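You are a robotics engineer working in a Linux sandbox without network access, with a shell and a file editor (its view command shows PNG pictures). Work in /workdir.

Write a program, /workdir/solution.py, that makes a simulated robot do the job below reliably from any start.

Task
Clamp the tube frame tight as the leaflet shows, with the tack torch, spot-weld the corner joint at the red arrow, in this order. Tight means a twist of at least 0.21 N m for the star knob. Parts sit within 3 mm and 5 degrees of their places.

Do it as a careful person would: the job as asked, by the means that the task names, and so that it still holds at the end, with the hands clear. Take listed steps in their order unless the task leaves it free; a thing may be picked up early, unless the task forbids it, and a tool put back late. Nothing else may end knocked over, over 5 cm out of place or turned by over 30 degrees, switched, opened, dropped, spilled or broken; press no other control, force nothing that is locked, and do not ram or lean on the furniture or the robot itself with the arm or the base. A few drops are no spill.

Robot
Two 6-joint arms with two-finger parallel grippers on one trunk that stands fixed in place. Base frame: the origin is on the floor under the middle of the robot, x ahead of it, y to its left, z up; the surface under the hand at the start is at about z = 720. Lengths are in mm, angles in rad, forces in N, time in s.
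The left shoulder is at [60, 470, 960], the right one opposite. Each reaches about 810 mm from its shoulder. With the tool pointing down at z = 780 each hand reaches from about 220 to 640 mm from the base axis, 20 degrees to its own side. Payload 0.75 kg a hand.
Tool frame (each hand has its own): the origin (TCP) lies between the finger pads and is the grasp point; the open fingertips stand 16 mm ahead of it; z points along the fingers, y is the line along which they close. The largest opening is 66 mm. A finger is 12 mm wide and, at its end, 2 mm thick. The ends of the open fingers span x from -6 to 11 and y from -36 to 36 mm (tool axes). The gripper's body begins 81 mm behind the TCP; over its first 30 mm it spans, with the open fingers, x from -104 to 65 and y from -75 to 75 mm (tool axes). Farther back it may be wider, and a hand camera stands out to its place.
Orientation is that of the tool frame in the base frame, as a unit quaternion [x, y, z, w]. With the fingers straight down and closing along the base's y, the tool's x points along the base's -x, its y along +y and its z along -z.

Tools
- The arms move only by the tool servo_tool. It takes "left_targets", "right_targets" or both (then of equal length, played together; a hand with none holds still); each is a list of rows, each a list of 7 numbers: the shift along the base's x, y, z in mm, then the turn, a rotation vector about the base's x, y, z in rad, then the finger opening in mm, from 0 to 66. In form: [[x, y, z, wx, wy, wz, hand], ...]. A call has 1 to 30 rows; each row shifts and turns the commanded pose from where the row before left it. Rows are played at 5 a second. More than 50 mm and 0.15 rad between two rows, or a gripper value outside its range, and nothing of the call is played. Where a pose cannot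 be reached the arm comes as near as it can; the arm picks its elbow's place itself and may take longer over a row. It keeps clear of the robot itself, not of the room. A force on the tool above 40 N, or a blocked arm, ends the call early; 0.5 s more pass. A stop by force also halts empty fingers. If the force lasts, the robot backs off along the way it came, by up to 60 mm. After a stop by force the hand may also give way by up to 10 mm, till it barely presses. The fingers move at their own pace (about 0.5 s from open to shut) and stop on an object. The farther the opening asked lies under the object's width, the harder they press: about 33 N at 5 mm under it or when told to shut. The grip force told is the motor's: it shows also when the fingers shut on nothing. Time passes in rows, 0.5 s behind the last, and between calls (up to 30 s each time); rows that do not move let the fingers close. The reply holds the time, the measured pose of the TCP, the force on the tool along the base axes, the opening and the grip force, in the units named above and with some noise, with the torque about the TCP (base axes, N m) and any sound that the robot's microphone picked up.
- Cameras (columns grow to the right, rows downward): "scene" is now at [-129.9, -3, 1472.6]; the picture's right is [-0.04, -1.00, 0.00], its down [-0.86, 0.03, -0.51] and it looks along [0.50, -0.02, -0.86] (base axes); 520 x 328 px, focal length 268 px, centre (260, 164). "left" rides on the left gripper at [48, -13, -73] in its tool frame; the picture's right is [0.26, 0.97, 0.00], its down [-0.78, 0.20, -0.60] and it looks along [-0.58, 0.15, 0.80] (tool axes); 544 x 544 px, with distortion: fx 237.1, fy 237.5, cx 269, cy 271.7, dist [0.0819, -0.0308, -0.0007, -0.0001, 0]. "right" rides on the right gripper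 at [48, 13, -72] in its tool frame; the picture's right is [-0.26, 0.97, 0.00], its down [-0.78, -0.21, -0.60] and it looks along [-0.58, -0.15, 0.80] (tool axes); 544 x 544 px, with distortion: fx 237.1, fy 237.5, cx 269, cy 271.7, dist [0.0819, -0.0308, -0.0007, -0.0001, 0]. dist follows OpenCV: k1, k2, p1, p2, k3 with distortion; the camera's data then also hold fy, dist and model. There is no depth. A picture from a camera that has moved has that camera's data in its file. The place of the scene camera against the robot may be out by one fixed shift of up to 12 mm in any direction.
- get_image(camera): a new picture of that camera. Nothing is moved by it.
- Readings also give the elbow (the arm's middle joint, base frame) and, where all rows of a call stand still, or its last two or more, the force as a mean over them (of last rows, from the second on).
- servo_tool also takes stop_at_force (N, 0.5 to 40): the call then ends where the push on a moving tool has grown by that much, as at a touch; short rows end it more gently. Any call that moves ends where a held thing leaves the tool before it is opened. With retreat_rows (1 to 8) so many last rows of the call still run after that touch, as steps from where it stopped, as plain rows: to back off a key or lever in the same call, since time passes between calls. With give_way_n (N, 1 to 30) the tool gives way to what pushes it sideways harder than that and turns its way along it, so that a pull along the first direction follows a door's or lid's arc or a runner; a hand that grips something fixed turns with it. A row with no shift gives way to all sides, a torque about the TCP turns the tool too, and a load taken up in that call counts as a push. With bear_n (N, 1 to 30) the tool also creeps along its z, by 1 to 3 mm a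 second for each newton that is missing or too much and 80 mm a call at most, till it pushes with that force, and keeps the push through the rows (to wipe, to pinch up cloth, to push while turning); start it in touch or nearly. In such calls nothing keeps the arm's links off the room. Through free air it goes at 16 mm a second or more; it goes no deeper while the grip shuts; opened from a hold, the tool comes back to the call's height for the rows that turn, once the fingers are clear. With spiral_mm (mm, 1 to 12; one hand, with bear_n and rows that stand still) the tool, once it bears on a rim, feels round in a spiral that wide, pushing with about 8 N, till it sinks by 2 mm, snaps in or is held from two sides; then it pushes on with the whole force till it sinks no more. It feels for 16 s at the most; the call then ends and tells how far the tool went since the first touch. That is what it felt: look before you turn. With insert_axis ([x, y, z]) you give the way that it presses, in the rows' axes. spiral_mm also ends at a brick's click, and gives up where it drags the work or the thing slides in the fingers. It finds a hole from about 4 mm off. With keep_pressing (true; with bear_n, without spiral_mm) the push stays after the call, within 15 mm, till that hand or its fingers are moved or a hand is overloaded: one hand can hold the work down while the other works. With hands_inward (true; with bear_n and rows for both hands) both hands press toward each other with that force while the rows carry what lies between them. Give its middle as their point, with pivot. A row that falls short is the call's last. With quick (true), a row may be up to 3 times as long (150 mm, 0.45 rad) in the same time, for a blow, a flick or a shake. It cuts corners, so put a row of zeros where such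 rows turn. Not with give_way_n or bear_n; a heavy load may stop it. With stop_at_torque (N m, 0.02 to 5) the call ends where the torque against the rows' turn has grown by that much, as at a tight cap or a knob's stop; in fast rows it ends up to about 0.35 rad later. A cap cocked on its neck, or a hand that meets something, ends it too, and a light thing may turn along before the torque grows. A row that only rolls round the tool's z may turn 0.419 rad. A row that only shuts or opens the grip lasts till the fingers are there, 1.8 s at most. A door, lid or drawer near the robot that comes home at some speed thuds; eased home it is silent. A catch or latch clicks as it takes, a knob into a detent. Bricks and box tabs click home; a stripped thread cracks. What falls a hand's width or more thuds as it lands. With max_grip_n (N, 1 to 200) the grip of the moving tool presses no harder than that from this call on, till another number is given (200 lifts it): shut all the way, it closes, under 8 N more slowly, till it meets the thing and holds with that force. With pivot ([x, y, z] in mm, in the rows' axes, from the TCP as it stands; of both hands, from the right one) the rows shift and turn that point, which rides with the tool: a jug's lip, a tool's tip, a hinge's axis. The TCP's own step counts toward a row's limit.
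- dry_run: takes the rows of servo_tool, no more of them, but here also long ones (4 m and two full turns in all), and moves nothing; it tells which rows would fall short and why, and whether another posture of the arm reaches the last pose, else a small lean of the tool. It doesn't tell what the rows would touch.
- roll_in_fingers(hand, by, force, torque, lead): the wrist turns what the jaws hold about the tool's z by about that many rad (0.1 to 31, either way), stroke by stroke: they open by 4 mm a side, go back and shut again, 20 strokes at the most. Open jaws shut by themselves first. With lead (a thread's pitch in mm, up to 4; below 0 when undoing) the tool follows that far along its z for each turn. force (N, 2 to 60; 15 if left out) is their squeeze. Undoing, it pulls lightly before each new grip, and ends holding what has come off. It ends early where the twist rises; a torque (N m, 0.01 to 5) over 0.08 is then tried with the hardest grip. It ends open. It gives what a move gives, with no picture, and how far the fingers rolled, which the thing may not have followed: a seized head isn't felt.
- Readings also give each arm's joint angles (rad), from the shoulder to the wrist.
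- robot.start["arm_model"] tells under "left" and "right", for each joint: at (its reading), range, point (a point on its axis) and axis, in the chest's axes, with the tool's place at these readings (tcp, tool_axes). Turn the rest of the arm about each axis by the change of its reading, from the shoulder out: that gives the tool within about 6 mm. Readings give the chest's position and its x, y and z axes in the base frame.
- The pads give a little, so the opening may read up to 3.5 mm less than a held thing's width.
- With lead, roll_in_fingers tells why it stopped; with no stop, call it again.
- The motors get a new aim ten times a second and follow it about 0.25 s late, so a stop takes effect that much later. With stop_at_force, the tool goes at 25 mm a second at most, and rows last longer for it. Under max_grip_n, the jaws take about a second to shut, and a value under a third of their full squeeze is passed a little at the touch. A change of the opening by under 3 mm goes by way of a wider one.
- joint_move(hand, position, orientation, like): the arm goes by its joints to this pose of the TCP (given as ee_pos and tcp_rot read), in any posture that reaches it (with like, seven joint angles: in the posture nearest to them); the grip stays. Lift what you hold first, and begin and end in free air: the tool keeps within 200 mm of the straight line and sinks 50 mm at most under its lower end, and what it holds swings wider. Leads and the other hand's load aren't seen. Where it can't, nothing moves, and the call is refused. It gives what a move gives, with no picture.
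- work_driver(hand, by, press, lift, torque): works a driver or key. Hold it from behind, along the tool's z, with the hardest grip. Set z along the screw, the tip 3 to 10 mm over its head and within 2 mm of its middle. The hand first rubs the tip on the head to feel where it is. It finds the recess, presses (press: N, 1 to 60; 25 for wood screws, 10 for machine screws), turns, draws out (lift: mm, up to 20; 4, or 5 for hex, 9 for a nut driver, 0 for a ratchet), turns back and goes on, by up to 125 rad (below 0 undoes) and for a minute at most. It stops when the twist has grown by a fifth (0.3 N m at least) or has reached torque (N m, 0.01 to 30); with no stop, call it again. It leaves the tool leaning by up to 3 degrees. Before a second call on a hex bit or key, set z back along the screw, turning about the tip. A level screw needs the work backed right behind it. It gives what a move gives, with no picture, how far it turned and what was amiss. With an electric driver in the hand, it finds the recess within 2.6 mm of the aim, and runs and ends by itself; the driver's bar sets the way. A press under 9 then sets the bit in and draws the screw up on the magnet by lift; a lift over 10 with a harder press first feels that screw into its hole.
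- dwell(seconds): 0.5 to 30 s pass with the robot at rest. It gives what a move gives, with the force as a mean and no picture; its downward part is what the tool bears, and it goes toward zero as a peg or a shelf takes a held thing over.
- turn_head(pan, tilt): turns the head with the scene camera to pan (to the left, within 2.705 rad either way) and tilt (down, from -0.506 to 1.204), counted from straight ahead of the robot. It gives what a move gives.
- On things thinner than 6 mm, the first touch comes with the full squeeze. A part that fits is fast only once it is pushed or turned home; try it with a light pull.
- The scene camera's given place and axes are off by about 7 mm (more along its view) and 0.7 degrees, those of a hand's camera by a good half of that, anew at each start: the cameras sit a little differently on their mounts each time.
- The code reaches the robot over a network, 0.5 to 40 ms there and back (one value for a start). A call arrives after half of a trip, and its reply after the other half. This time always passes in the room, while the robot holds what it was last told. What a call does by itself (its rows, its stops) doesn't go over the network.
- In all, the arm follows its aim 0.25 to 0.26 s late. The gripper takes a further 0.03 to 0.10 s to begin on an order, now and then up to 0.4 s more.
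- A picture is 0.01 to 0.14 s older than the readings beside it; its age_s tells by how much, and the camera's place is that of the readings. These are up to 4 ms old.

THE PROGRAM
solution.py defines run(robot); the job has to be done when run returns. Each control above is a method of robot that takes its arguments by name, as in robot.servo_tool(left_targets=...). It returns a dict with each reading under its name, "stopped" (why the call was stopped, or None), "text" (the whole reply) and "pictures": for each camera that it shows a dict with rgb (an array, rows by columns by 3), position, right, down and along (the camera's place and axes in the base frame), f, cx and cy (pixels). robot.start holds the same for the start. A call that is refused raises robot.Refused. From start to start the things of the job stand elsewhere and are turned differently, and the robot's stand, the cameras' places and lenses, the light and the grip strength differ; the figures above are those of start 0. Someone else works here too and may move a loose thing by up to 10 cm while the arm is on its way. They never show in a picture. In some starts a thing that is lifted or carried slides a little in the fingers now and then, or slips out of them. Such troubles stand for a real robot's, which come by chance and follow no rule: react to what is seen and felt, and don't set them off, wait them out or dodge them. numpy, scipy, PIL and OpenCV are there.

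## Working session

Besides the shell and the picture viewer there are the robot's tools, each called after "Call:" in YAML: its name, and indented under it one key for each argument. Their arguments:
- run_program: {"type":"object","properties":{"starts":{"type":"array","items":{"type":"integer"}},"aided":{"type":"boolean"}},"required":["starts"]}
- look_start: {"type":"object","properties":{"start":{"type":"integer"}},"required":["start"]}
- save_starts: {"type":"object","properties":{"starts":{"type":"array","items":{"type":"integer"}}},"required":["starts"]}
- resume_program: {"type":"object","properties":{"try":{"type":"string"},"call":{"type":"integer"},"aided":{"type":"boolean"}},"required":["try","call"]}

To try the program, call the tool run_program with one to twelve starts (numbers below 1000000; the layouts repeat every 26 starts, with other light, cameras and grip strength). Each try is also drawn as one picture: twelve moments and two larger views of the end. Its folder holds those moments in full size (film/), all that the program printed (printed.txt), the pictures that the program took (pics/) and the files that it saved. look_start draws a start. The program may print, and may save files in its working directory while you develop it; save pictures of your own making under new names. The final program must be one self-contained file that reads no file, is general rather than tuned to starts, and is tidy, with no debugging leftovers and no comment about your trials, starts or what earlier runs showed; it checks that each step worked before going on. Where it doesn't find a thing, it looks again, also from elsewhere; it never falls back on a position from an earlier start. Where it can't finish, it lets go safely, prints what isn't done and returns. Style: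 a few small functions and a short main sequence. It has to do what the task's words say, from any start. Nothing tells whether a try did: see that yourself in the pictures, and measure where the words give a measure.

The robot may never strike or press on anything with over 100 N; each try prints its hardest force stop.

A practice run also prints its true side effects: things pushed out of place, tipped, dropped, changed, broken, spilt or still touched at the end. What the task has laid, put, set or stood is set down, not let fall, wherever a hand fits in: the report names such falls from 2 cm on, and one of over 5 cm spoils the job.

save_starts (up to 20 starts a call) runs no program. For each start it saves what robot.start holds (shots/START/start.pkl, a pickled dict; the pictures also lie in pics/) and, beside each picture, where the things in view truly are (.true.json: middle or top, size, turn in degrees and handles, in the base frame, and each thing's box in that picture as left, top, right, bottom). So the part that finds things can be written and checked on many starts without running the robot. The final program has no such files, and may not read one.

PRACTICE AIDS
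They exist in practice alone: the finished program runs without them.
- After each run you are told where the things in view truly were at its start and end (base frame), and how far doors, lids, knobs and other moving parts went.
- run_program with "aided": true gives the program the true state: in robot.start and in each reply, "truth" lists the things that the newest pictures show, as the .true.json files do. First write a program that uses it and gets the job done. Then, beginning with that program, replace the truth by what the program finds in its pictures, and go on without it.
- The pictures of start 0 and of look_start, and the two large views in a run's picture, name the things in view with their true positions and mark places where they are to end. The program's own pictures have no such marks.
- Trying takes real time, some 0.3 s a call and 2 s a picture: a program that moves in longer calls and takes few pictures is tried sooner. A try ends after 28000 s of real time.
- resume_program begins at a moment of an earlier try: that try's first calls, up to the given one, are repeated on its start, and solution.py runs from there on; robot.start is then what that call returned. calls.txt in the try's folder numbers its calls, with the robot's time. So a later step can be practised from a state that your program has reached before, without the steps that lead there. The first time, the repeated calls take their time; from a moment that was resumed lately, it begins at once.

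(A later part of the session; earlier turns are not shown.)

View /workdir/tmp/a.png

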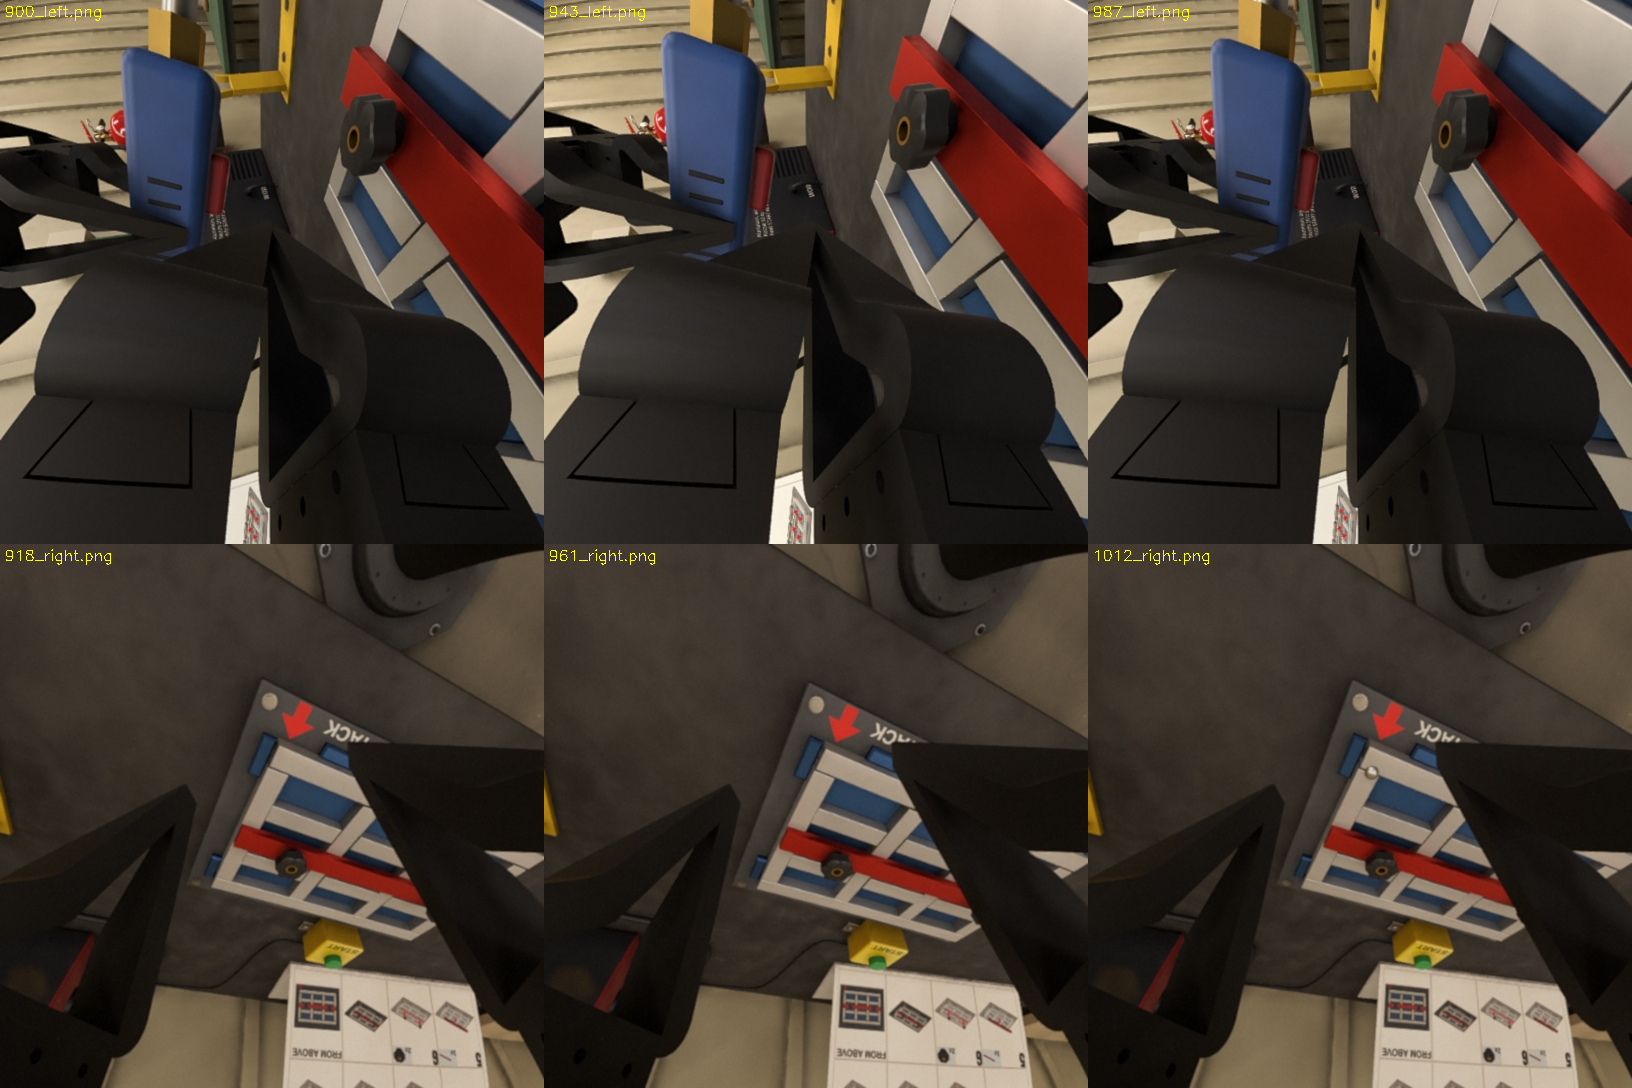

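Call:
run_program:
  starts: [524,525,527,531,534,535,536,537]

```text
start 524: the program ran to its end; ended at 1530 s after 838 calls; force stops 2, the hardest at 40 N; side effects: none; picture: runs/071_start524/film.png
truly, at the start (base frame, mm): long tube middle [507.0, 211.0, 730.0], turned 177.0 degrees; long tube middle [446.0, 259.0, 730.0], turned -1.0 degrees; cross tube middle [239.0, 291.0, 730.0], turned 92.0 degrees; cross tube middle [507.0, 326.0, 730.0], turned 1.0 degrees; cross tube middle [359.0, 390.0, 730.0], turned 10.0 degrees; cross tube middle [566.0, 403.0, 730.0], turned 6.0 degrees; short tube middle [287.0, -213.0, 730.0], turned 0.0 degrees; short tube middle [394.0, -343.0, 730.0], turned 10.0 degrees; short tube middle [415.0, -225.0, 730.0], turned 24.0 degrees; short tube middle [359.0, -290.0, 730.0], turned 12.0 degrees; short tube middle [658.0, -126.0, 730.0], turned -22.0 degrees; short tube middle [524.0, -323.0, 730.0], turned 73.0 degrees; clamp bar middle [510.0, 515.0, 725.0], turned 16.0 degrees; star knob middle [357.0, -410.0, 730.0], turned 179.0 degrees; tack torch middle [447.0, -430.0, 800.0], turned 180.0 degrees; frame jig middle [415.0, -10.0, 746.0], turned -90.0 degrees
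truly, at the end (base frame, mm): long tube middle [325.0, -10.0, 742.0], turned 90.0 degrees; long tube middle [505.0, -10.0, 742.0], turned 90.0 degrees; cross tube middle [416.0, 140.0, 742.0], turned 180.0 degrees; cross tube middle [416.0, -160.0, 742.0], turned 180.0 degrees; cross tube middle [415.0, -60.0, 742.0], turned -180.0 degrees; cross tube middle [416.0, 40.0, 742.0], turned 0.0 degrees; short tube middle [380.0, 90.0, 742.0], turned 90.0 degrees; short tube middle [380.0, -10.0, 742.0], turned 90.0 degrees; short tube middle [450.0, -111.0, 742.0], turned 90.0 degrees; short tube middle [380.0, -111.0, 742.0], turned 90.0 degrees; short tube middle [450.0, 90.0, 742.0], turned 90.0 degrees; short tube middle [450.0, -9.0, 742.0], turned -90.0 degrees; clamp bar middle [415.0, -10.0, 757.0], turned 90.0 degrees; star knob middle [415.0, 90.0, 772.0], turned 174.0 degrees; star knob middle [415.0, -110.0, 772.0], turned -28.0 degrees; tack torch middle [448.0, -431.0, 800.0], turned 180.0 degrees
Looking again: the cross tube is not where it was.
The knob is tight at 0.34 N m.
The knob is tight at 0.38 N m.

start 525: the program ran to its end; ended at 1491 s after 808 calls; force stops 0; side effects: none; picture: runs/071_start525/film.png
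truly, at the start (base frame, mm): long tube middle [535.0, 204.0, 730.0], turned -1.0 degrees; long tube middle [503.0, 251.0, 730.0], turned -1.0 degrees; cross tube middle [399.0, 299.0, 730.0], turned 0.0 degrees; cross tube middle [596.0, 293.0, 730.0], turned -1.0 degrees; cross tube middle [390.0, 346.0, 730.0], turned 2.0 degrees; cross tube middle [595.0, 384.0, 730.0], turned -172.0 degrees; short tube middle [373.0, -240.0, 730.0], turned 17.0 degrees; short tube middle [351.0, -313.0, 730.0], turned -4.0 degrees; short tube middle [477.0, -228.0, 730.0], turned -10.0 degrees; short tube middle [498.0, -299.0, 730.0], turned 6.0 degrees; short tube middle [641.0, -142.0, 730.0], turned -13.0 degrees; short tube middle [575.0, -331.0, 730.0], turned -93.0 degrees; clamp bar middle [469.0, 489.0, 725.0], turned 160.0 degrees; star knob middle [356.0, -400.0, 730.0], turned 39.0 degrees; star knob middle [474.0, -352.0, 730.0], turned 93.0 degrees; tack torch middle [498.0, -430.0, 800.0], turned -180.0 degrees
truly, at the end (base frame, mm): long tube middle [375.0, -10.0, 742.0], turned -90.0 degrees; long tube middle [555.0, -9.0, 742.0], turned -90.0 degrees; cross tube middle [466.0, -160.0, 742.0], turned -180.0 degrees; cross tube middle [466.0, 140.0, 742.0], turned 0.0 degrees; cross tube middle [465.0, -59.0, 742.0], turned 180.0 degrees; cross tube middle [465.0, 41.0, 742.0], turned -180.0 degrees; short tube middle [500.0, -111.0, 742.0], turned -90.0 degrees; short tube middle [430.0, -10.0, 742.0], turned -90.0 degrees; short tube middle [430.0, 90.0, 742.0], turned -90.0 degrees; short tube middle [430.0, -111.0, 742.0], turned -90.0 degrees; short tube middle [500.0, 91.0, 742.0], turned -90.0 degrees; short tube middle [500.0, -9.0, 742.0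], turned 90.0 degrees; clamp bar middle [466.0, -11.0, 757.0], turned -90.0 degrees; star knob middle [465.0, -110.0, 772.0], turned 58.0 degrees; star knob middle [465.0, 90.0, 772.0], turned -89.0 degrees; tack torch middle [497.0, -431.0, 800.0], turned -180.0 degrees
Looking again: the long tube slipped out.
Looking again: the short tube slipped out.
The knob is tight at 0.42 N m.
The knob is tight at 0.34 N m.

start 527: the program ran to its end; ended at 1654 s after 869 calls; force stops 0; side effects: none; picture: runs/071_start527/film.png
truly, at the start (base frame, mm): long tube middle [600.0, 211.0, 730.0], turned -173.0 degrees; long tube middle [548.0, 281.0, 730.0], turned 2.0 degrees; cross tube middle [420.0, 337.0, 730.0], turned -2.0 degrees; cross tube middle [621.0, 335.0, 730.0], turned 3.0 degrees; cross tube middle [427.0, 394.0, 730.0], turned -2.0 degrees; cross tube middle [650.0, 377.0, 730.0], turned -1.0 degrees; short tube middle [386.0, -216.0, 730.0], turned -4.0 degrees; short tube middle [427.0, -274.0, 730.0], turned -9.0 degrees; short tube middle [533.0, -259.0, 730.0], turned 175.0 degrees; short tube middle [490.0, -339.0, 730.0], turned 152.0 degrees; short tube middle [685.0, -232.0, 730.0], turned -28.0 degrees; short tube middle [639.0, -333.0, 730.0], turned -28.0 degrees; clamp bar middle [588.0, 503.0, 725.0], turned -156.0 degrees; star knob middle [454.0, -415.0, 730.0], turned -165.0 degrees; star knob middle [384.0, -366.0, 730.0], turned -161.0 degrees; tack torch middle [548.0, -430.0, 800.0], turned -180.0 degrees
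truly, at the end (base frame, mm): long tube middle [425.0, -10.0, 742.0], turned 90.0 degrees; long tube middle [605.0, -10.0, 742.0], turned -90.0 degrees; cross tube middle [515.0, -160.0, 742.0], turned -180.0 degrees; cross tube middle [516.0, 141.0, 742.0], turned 0.0 degrees; cross tube middle [516.0, 41.0, 742.0], turned 0.0 degrees; cross tube middle [516.0, -60.0, 742.0], turned 0.0 degrees; short tube middle [550.0, 91.0, 742.0], turned -90.0 degrees; short tube middle [480.0, -111.0, 742.0], turned -90.0 degrees; short tube middle [480.0, 91.0, 742.0], turned 90.0 degrees; short tube middle [480.0, -9.0, 742.0], turned -90.0 degrees; short tube middle [550.0, -111.0, 742.0], turned 90.0 degrees; short tube middle [550.0, -10.0, 742.0], turned 90.0 degrees; clamp bar middle [514.0, -9.0, 757.0], turned 90.0 degrees; star knob middle [515.0, -110.0, 772.0], turned 77.0 degrees; star knob middle [515.0, 90.0, 772.0], turned -67.0 degrees; tack torch middle [549.0, -431.0, 800.0], turned 180.0 degrees
Looking again: the long tube is not where it was.
The knob is tight at 0.35 N m.
The knob is tight at 0.34 N m.

start 531: the program ran to its end; ended at 1428 s after 786 calls; force stops 0; side effects: none; picture: runs/071_start531/film.png
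truly, at the start (base frame, mm): long tube middle [515.0, 222.0, 730.0], turned 179.0 degrees; long tube middle [439.0, 288.0, 730.0], turned -1.0 degrees; cross tube middle [329.0, 325.0, 730.0], turned 0.0 degrees; cross tube middle [575.0, 329.0, 730.0], turned -1.0 degrees; cross tube middle [346.0, 384.0, 730.0], turned 4.0 degrees; cross tube middle [594.0, 385.0, 730.0], turned 2.0 degrees; short tube middle [310.0, -250.0, 730.0], turned 135.0 degrees; short tube middle [308.0, -362.0, 730.0], turned -170.0 degrees; short tube middle [416.0, -245.0, 730.0], turned 3.0 degrees; short tube middle [417.0, -306.0, 730.0], turned -10.0 degrees; short tube middle [610.0, -105.0, 730.0], turned -3.0 degrees; short tube middle [586.0, -219.0, 730.0], turned 100.0 degrees; clamp bar middle [470.0, 476.0, 725.0], turned 7.0 degrees; star knob middle [416.0, -378.0, 730.0], turned 30.0 degrees; star knob middle [343.0, -426.0, 730.0], turned 106.0 degrees; tack torch middle [447.0, -430.0, 800.0], turned 180.0 degrees
truly, at the end (base frame, mm): long tube middle [325.0, -10.0, 742.0], turned 90.0 degrees; long tube middle [505.0, -10.0, 742.0], turned 90.0 degrees; cross tube middle [415.0, -160.0, 742.0], turned -180.0 degrees; cross tube middle [414.0, 140.0, 742.0], turned 0.0 degrees; cross tube middle [416.0, -60.0, 742.0], turned 180.0 degrees; cross tube middle [415.0, 40.0, 742.0], turned 180.0 degrees; short tube middle [380.0, -111.0, 742.0], turned -90.0 degrees; short tube middle [380.0, -9.0, 742.0], turned -90.0 degrees; short tube middle [380.0, 91.0, 742.0], turned -90.0 degrees; short tube middle [450.0, -9.0, 742.0], turned -90.0 degrees; short tube middle [450.0, 90.0, 742.0], turned 90.0 degrees; short tube middle [450.0, -111.0, 742.0], turned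 90.0 degrees; clamp bar middle [414.0, -9.0, 757.0], turned 90.0 degrees; star knob middle [415.0, 90.0, 772.0], turned 104.0 degrees; star knob middle [415.0, -110.0, 772.0], turned 132.0 degrees; tack torch middle [449.0, -431.0, 800.0], turned -180.0 degrees
Looking again: the long tube is not where it was.
The knob is tight at 0.36 N m.
The knob is tight at 0.40 N m.

start 534: the program ran to its end; ended at 1658 s after 944 calls; force stops 2, the hardest at 40 N; side effects: none; picture: runs/071_start534/film.png
truly, at the start (base frame, mm): long tube middle [459.0, 167.0, 730.0], turned 2.0 degrees; long tube middle [535.0, 218.0, 730.0], turned 1.0 degrees; cross tube middle [401.0, 267.0, 730.0], turned -7.0 degrees; cross tube middle [605.0, 266.0, 730.0], turned 0.0 degrees; cross tube middle [379.0, 323.0, 730.0], turned 0.0 degrees; cross tube middle [584.0, 328.0, 730.0], turned 3.0 degrees; short tube middle [344.0, -269.0, 730.0], turned -5.0 degrees; short tube middle [349.0, -385.0, 730.0], turned -8.0 degrees; short tube middle [503.0, -291.0, 730.0], turned -107.0 degrees; short tube middle [486.0, -410.0, 730.0], turned -161.0 degrees; short tube middle [592.0, -272.0, 730.0], turned 16.0 degrees; short tube middle [661.0, -397.0, 730.0], turned -97.0 degrees; clamp bar middle [468.0, 420.0, 725.0], turned -18.0 degrees; star knob middle [405.0, -514.0, 730.0], turned 106.0 degrees; tack torch middle [497.0, -480.0, 800.0], turned 180.0 degrees; frame jig middle [465.0, -60.0, 746.0], turned -90.0 degrees
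truly, at the end (base frame, mm): long tube middle [375.0, -60.0, 742.0], turned 90.0 degrees; long tube middle [555.0, -60.0, 742.0], turned -90.0 degrees; cross tube middle [465.0, -210.0, 742.0], turned -180.0 degrees; cross tube middle [464.0, 90.0, 742.0], turned 0.0 degrees; cross tube middle [466.0, -110.0, 742.0], turned -180.0 degrees; cross tube middle [466.0, -10.0, 742.0], turned 0.0 degrees; short tube middle [430.0, 41.0, 742.0], turned -90.0 degrees; short tube middle [430.0, -161.0, 742.0], turned 90.0 degrees; short tube middle [500.0, -161.0, 742.0], turned 90.0 degrees; short tube middle [500.0, -59.0, 742.0], turned 90.0 degrees; short tube middle [500.0, 41.0, 742.0], turned 90.0 degrees; short tube middle [430.0, -61.0, 742.0], turned -90.0 degrees; clamp bar middle [464.0, -59.0, 757.0], turned 90.0 degrees; star knob middle [465.0, 40.0, 772.0], turned 48.0 degrees; star knob middle [465.0, -160.0, 772.0], turned -117.0 degrees; tack torch middle [499.0, -480.0, 800.0], turned -180.0 degrees
truly, parts that move: weld start button slides from 0 (shut) to 4 (open) mm: -0 at the start, -0 to -0 on the way, -0 at the end
Looking again: the knob does not take on its stud.
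The knob is tight at 0.28 N m.
The knob is tight at 0.30 N m.

start 535: the program ran to its end; ended at 1655 s after 917 calls; force stops 2, the hardest at 40 N; side effects: none; picture: runs/071_start535/film.png
truly, at the start (base frame, mm): long tube middle [522.0, 156.0, 730.0], turned -4.0 degrees; long tube middle [540.0, 213.0, 730.0], turned 1.0 degrees; cross tube middle [448.0, 266.0, 730.0], turned -4.0 degrees; cross tube middle [632.0, 271.0, 730.0], turned 2.0 degrees; cross tube middle [450.0, 322.0, 730.0], turned 3.0 degrees; cross tube middle [636.0, 321.0, 730.0], turned 4.0 degrees; short tube middle [414.0, -344.0, 730.0], turned -120.0 degrees; short tube middle [358.0, -367.0, 730.0], turned 88.0 degrees; short tube middle [583.0, -260.0, 730.0], turned 0.0 degrees; short tube middle [393.0, -264.0, 730.0], turned -11.0 degrees; short tube middle [730.0, -281.0, 730.0], turned 13.0 degrees; short tube middle [597.0, -328.0, 730.0], turned 31.0 degrees; clamp bar middle [514.0, 425.0, 725.0], turned -15.0 degrees; star knob middle [499.0, -292.0, 730.0], turned 2.0 degrees; star knob middle [525.0, -559.0, 730.0], turned -43.0 degrees; tack torch middle [547.0, -480.0, 800.0], turned 180.0 degrees
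truly, at the end (base frame, mm): long tube middle [425.0, -60.0, 742.0], turned -90.0 degrees; long tube middle [605.0, -60.0, 742.0], turned -90.0 degrees; cross tube middle [515.0, -210.0, 742.0], turned -180.0 degrees; cross tube middle [515.0, 90.0, 742.0], turned 0.0 degrees; cross tube middle [515.0, -110.0, 742.0], turned 0.0 degrees; cross tube middle [516.0, -10.0, 742.0], turned 0.0 degrees; short tube middle [480.0, -161.0, 742.0], turned 90.0 degrees; short tube middle [480.0, -61.0, 742.0], turned -90.0 degrees; short tube middle [480.0, 40.0, 742.0], turned 90.0 degrees; short tube middle [550.0, 40.0, 742.0], turned 90.0 degrees; short tube middle [550.0, -60.0, 742.0], turned 90.0 degrees; short tube middle [550.0, -161.0, 742.0], turned 90.0 degrees; clamp bar middle [514.0, -59.0, 757.0], turned -90.0 degrees; star knob middle [515.0, 40.0, 772.0], turned 114.0 degrees; star knob middle [515.0, -160.0, 772.0], turned -146.0 degrees; tack torch middle [548.0, -480.0, 800.0], turned 180.0 degrees
The knob is tight at 0.46 N m.
The knob is tight at 0.35 N m.

start 536: the program ran to its end; ended at 1520 s after 858 calls; force stops 0; side effects: none; picture: runs/071_start536/film.png
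truly, at the start (base frame, mm): long tube middle [465.0, 276.0, 730.0], turned 0.0 degrees; long tube middle [417.0, 336.0, 730.0], turned 0.0 degrees; cross tube middle [345.0, 374.0, 730.0], turned -1.0 degrees; cross tube middle [562.0, 406.0, 730.0], turned 3.0 degrees; cross tube middle [362.0, 416.0, 730.0], turned 1.0 degrees; cross tube middle [541.0, 481.0, 730.0], turned -5.0 degrees; short tube middle [281.0, -161.0, 730.0], turned 179.0 degrees; short tube middle [289.0, -230.0, 730.0], turned -91.0 degrees; short tube middle [377.0, -239.0, 730.0], turned 13.0 degrees; short tube middle [329.0, -383.0, 730.0], turned 26.0 degrees; short tube middle [409.0, -184.0, 730.0], turned 11.0 degrees; short tube middle [572.0, -234.0, 730.0], turned -40.0 degrees; clamp bar middle [426.0, 572.0, 725.0], turned 163.0 degrees; star knob middle [315.0, -487.0, 730.0], turned 71.0 degrees; star knob middle [630.0, -162.0, 730.0], turned 101.0 degrees; tack torch middle [447.0, -380.0, 800.0], turned 180.0 degrees
truly, at the end (base frame, mm): long tube middle [325.0, 40.0, 742.0], turned -90.0 degrees; long tube middle [505.0, 40.0, 742.0], turned 90.0 degrees; cross tube middle [416.0, -110.0, 742.0], turned 180.0 degrees; cross tube middle [415.0, -10.0, 742.0], turned 0.0 degrees; cross tube middle [416.0, 190.0, 742.0], turned 0.0 degrees; cross tube middle [416.0, 90.0, 742.0], turned 0.0 degrees; short tube middle [380.0, 141.0, 742.0], turned 90.0 degrees; short tube middle [380.0, -61.0, 742.0], turned 90.0 degrees; short tube middle [450.0, -61.0, 742.0], turned -90.0 degrees; short tube middle [380.0, 40.0, 742.0], turned -90.0 degrees; short tube middle [450.0, 141.0, 742.0], turned -90.0 degrees; short tube middle [450.0, 41.0, 742.0], turned 90.0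 degrees; clamp bar middle [415.0, 39.0, 757.0], turned 90.0 degrees; star knob middle [415.0, -60.0, 772.0], turned -173.0 degrees; star knob middle [415.0, 140.0, 772.0], turned 171.0 degrees; tack torch middle [447.0, -381.0, 800.0], turned -180.0 degrees
The knob is tight at 0.35 N m.
The knob is tight at 0.37 N m.

start 537: the program ran to its end; ended at 1813 s after 1047 calls; force stops 2, the hardest at 40 N; side effects: none; picture: runs/071_start537/film.png
truly, at the start (base frame, mm): long tube middle [517.0, 115.0, 730.0], turned -8.0 degrees; long tube middle [520.0, 181.0, 730.0], turned 0.0 degrees; cross tube middle [445.0, 225.0, 730.0], turned 0.0 degrees; cross tube middle [666.0, 231.0, 730.0], turned -7.0 degrees; cross tube middle [460.0, 273.0, 730.0], turned 0.0 degrees; cross tube middle [635.0, 275.0, 730.0], turned 0.0 degrees; short tube middle [418.0, -358.0, 730.0], turned -29.0 degrees; short tube middle [422.0, -439.0, 730.0], turned -176.0 degrees; short tube middle [532.0, -330.0, 730.0], turned -10.0 degrees; short tube middle [542.0, -387.0, 730.0], turned -9.0 degrees; short tube middle [694.0, -353.0, 730.0], turned -71.0 degrees; short tube middle [641.0, -459.0, 730.0], turned 73.0 degrees; clamp bar middle [616.0, 379.0, 725.0], turned 165.0 degrees; star knob middle [492.0, -624.0, 730.0], turned -93.0 degrees; tack torch middle [547.0, -530.0, 800.0], turned 180.0 degrees; frame jig middle [515.0, -110.0, 746.0], turned -90.0 degrees
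truly, at the end (base frame, mm): long tube middle [425.0, -110.0, 742.0], turned -90.0 degrees; long tube middle [605.0, -110.0, 742.0], turned -90.0 degrees; cross tube middle [516.0, -260.0, 742.0], turned -180.0 degrees; cross tube middle [515.0, -160.0, 742.0], turned -180.0 degrees; cross tube middle [515.0, 40.0, 742.0], turned 0.0 degrees; cross tube middle [515.0, -60.0, 742.0], turned 180.0 degrees; short tube middle [480.0, -9.0, 742.0], turned -90.0 degrees; short tube middle [480.0, -211.0, 742.0], turned -90.0 degrees; short tube middle [550.0, -9.0, 742.0], turned 90.0 degrees; short tube middle [550.0, -211.0, 742.0], turned -90.0 degrees; short tube middle [550.0, -111.0, 742.0], turned 90.0 degrees; short tube middle [480.0, -109.0, 742.0], turned -90.0 degrees; clamp bar middle [515.0, -111.0, 757.0], turned 90.0 degrees; star knob middle [515.0, -210.0, 772.0], turned -64.0 degrees; star knob middle [515.0, -10.0, 772.0], turned -105.0 degrees; tack torch middle [550.0, -530.0, 800.0], turned -180.0 degrees
Looking again: the long tube is not where it was.
The knob is tight at 0.38 N m.
The knob is tight at 0.37 N m.
```

```bash
cd /workdir && python3 tmp/fin.py -b 071 && cmp solution.py tmp/final_070.py && cmp solution.py runs/071_start534/solution.py && echo same; cat runs/070_*/printed.txt runs/071_*/printed.txt | grep -v tight | sort | uniq -c; grep -l slipped runs/07[01]_*/printed.txt; grep -h tight runs/07[01]_*/printed.txt | awk '{print $6}' | sort | sed -n '1p;2p;3p;$p'
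```

```text
same
      2 Looking again: no bead shows on the joint.
      1 Looking again: the clamp bar is not in its seat.
      1 Looking again: the clamp bar slipped out.
      1 Looking again: the cross tube had to be pushed clear.
      1 Looking again: the cross tube is not in its seat.
      4 Looking again: the cross tube is not where it was.
      1 Looking again: the fingers did not get down to the short tube.
      1 Looking again: the knob does not take on its stud.
      4 Looking again: the long tube is not where it was.
      3 Looking again: the long tube slipped out.
      1 Looking again: the short tube is not where it was.
      2 Looking again: the short tube slipped out.
runs/070_start516/printed.txt
runs/070_start519/printed.txt
runs/070_start521/printed.txt
runs/071_start525/printed.txt
0.28
0.30
0.33
0.46
```

View /workdir/tmp/a.png

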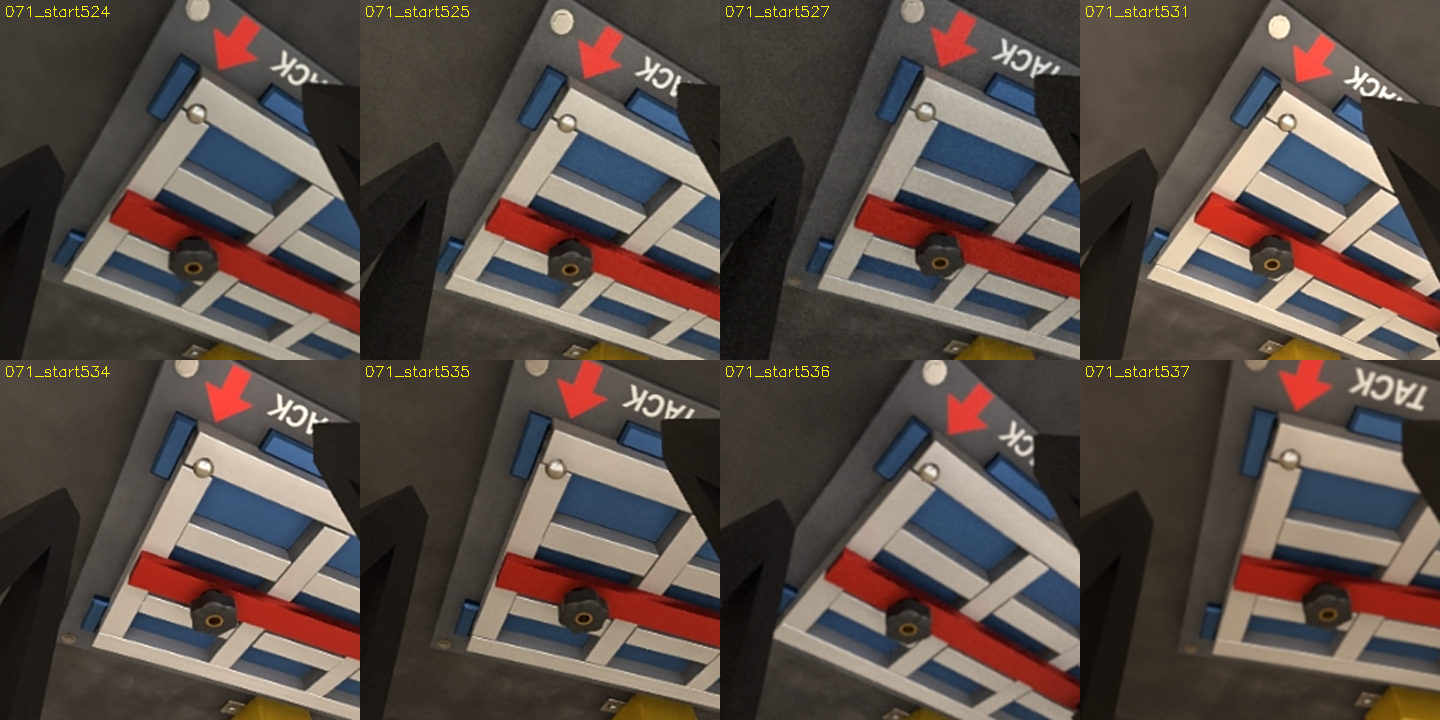

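View /workdir/runs/071_start534/film.png

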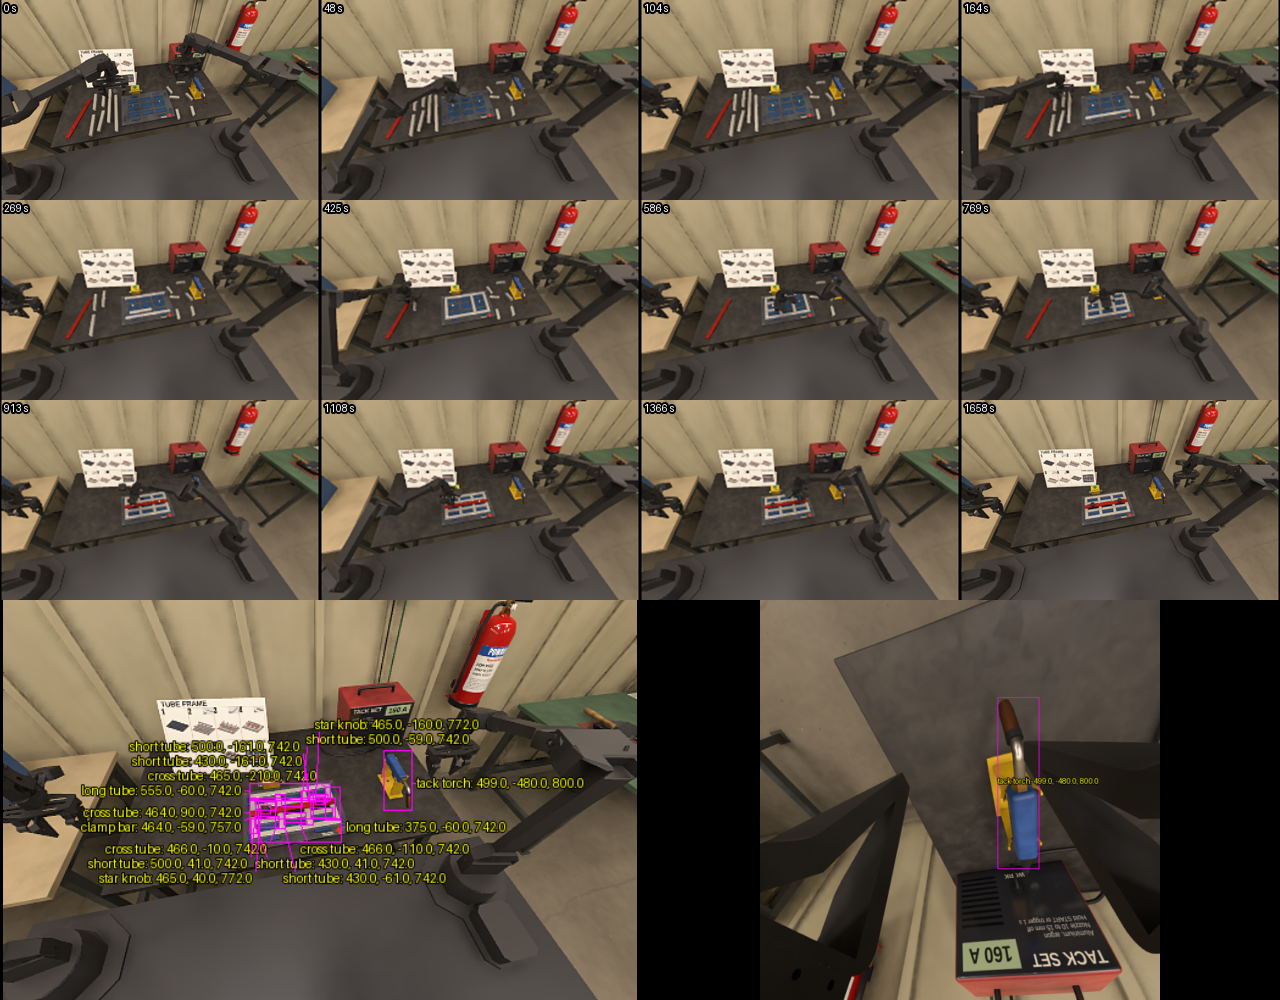

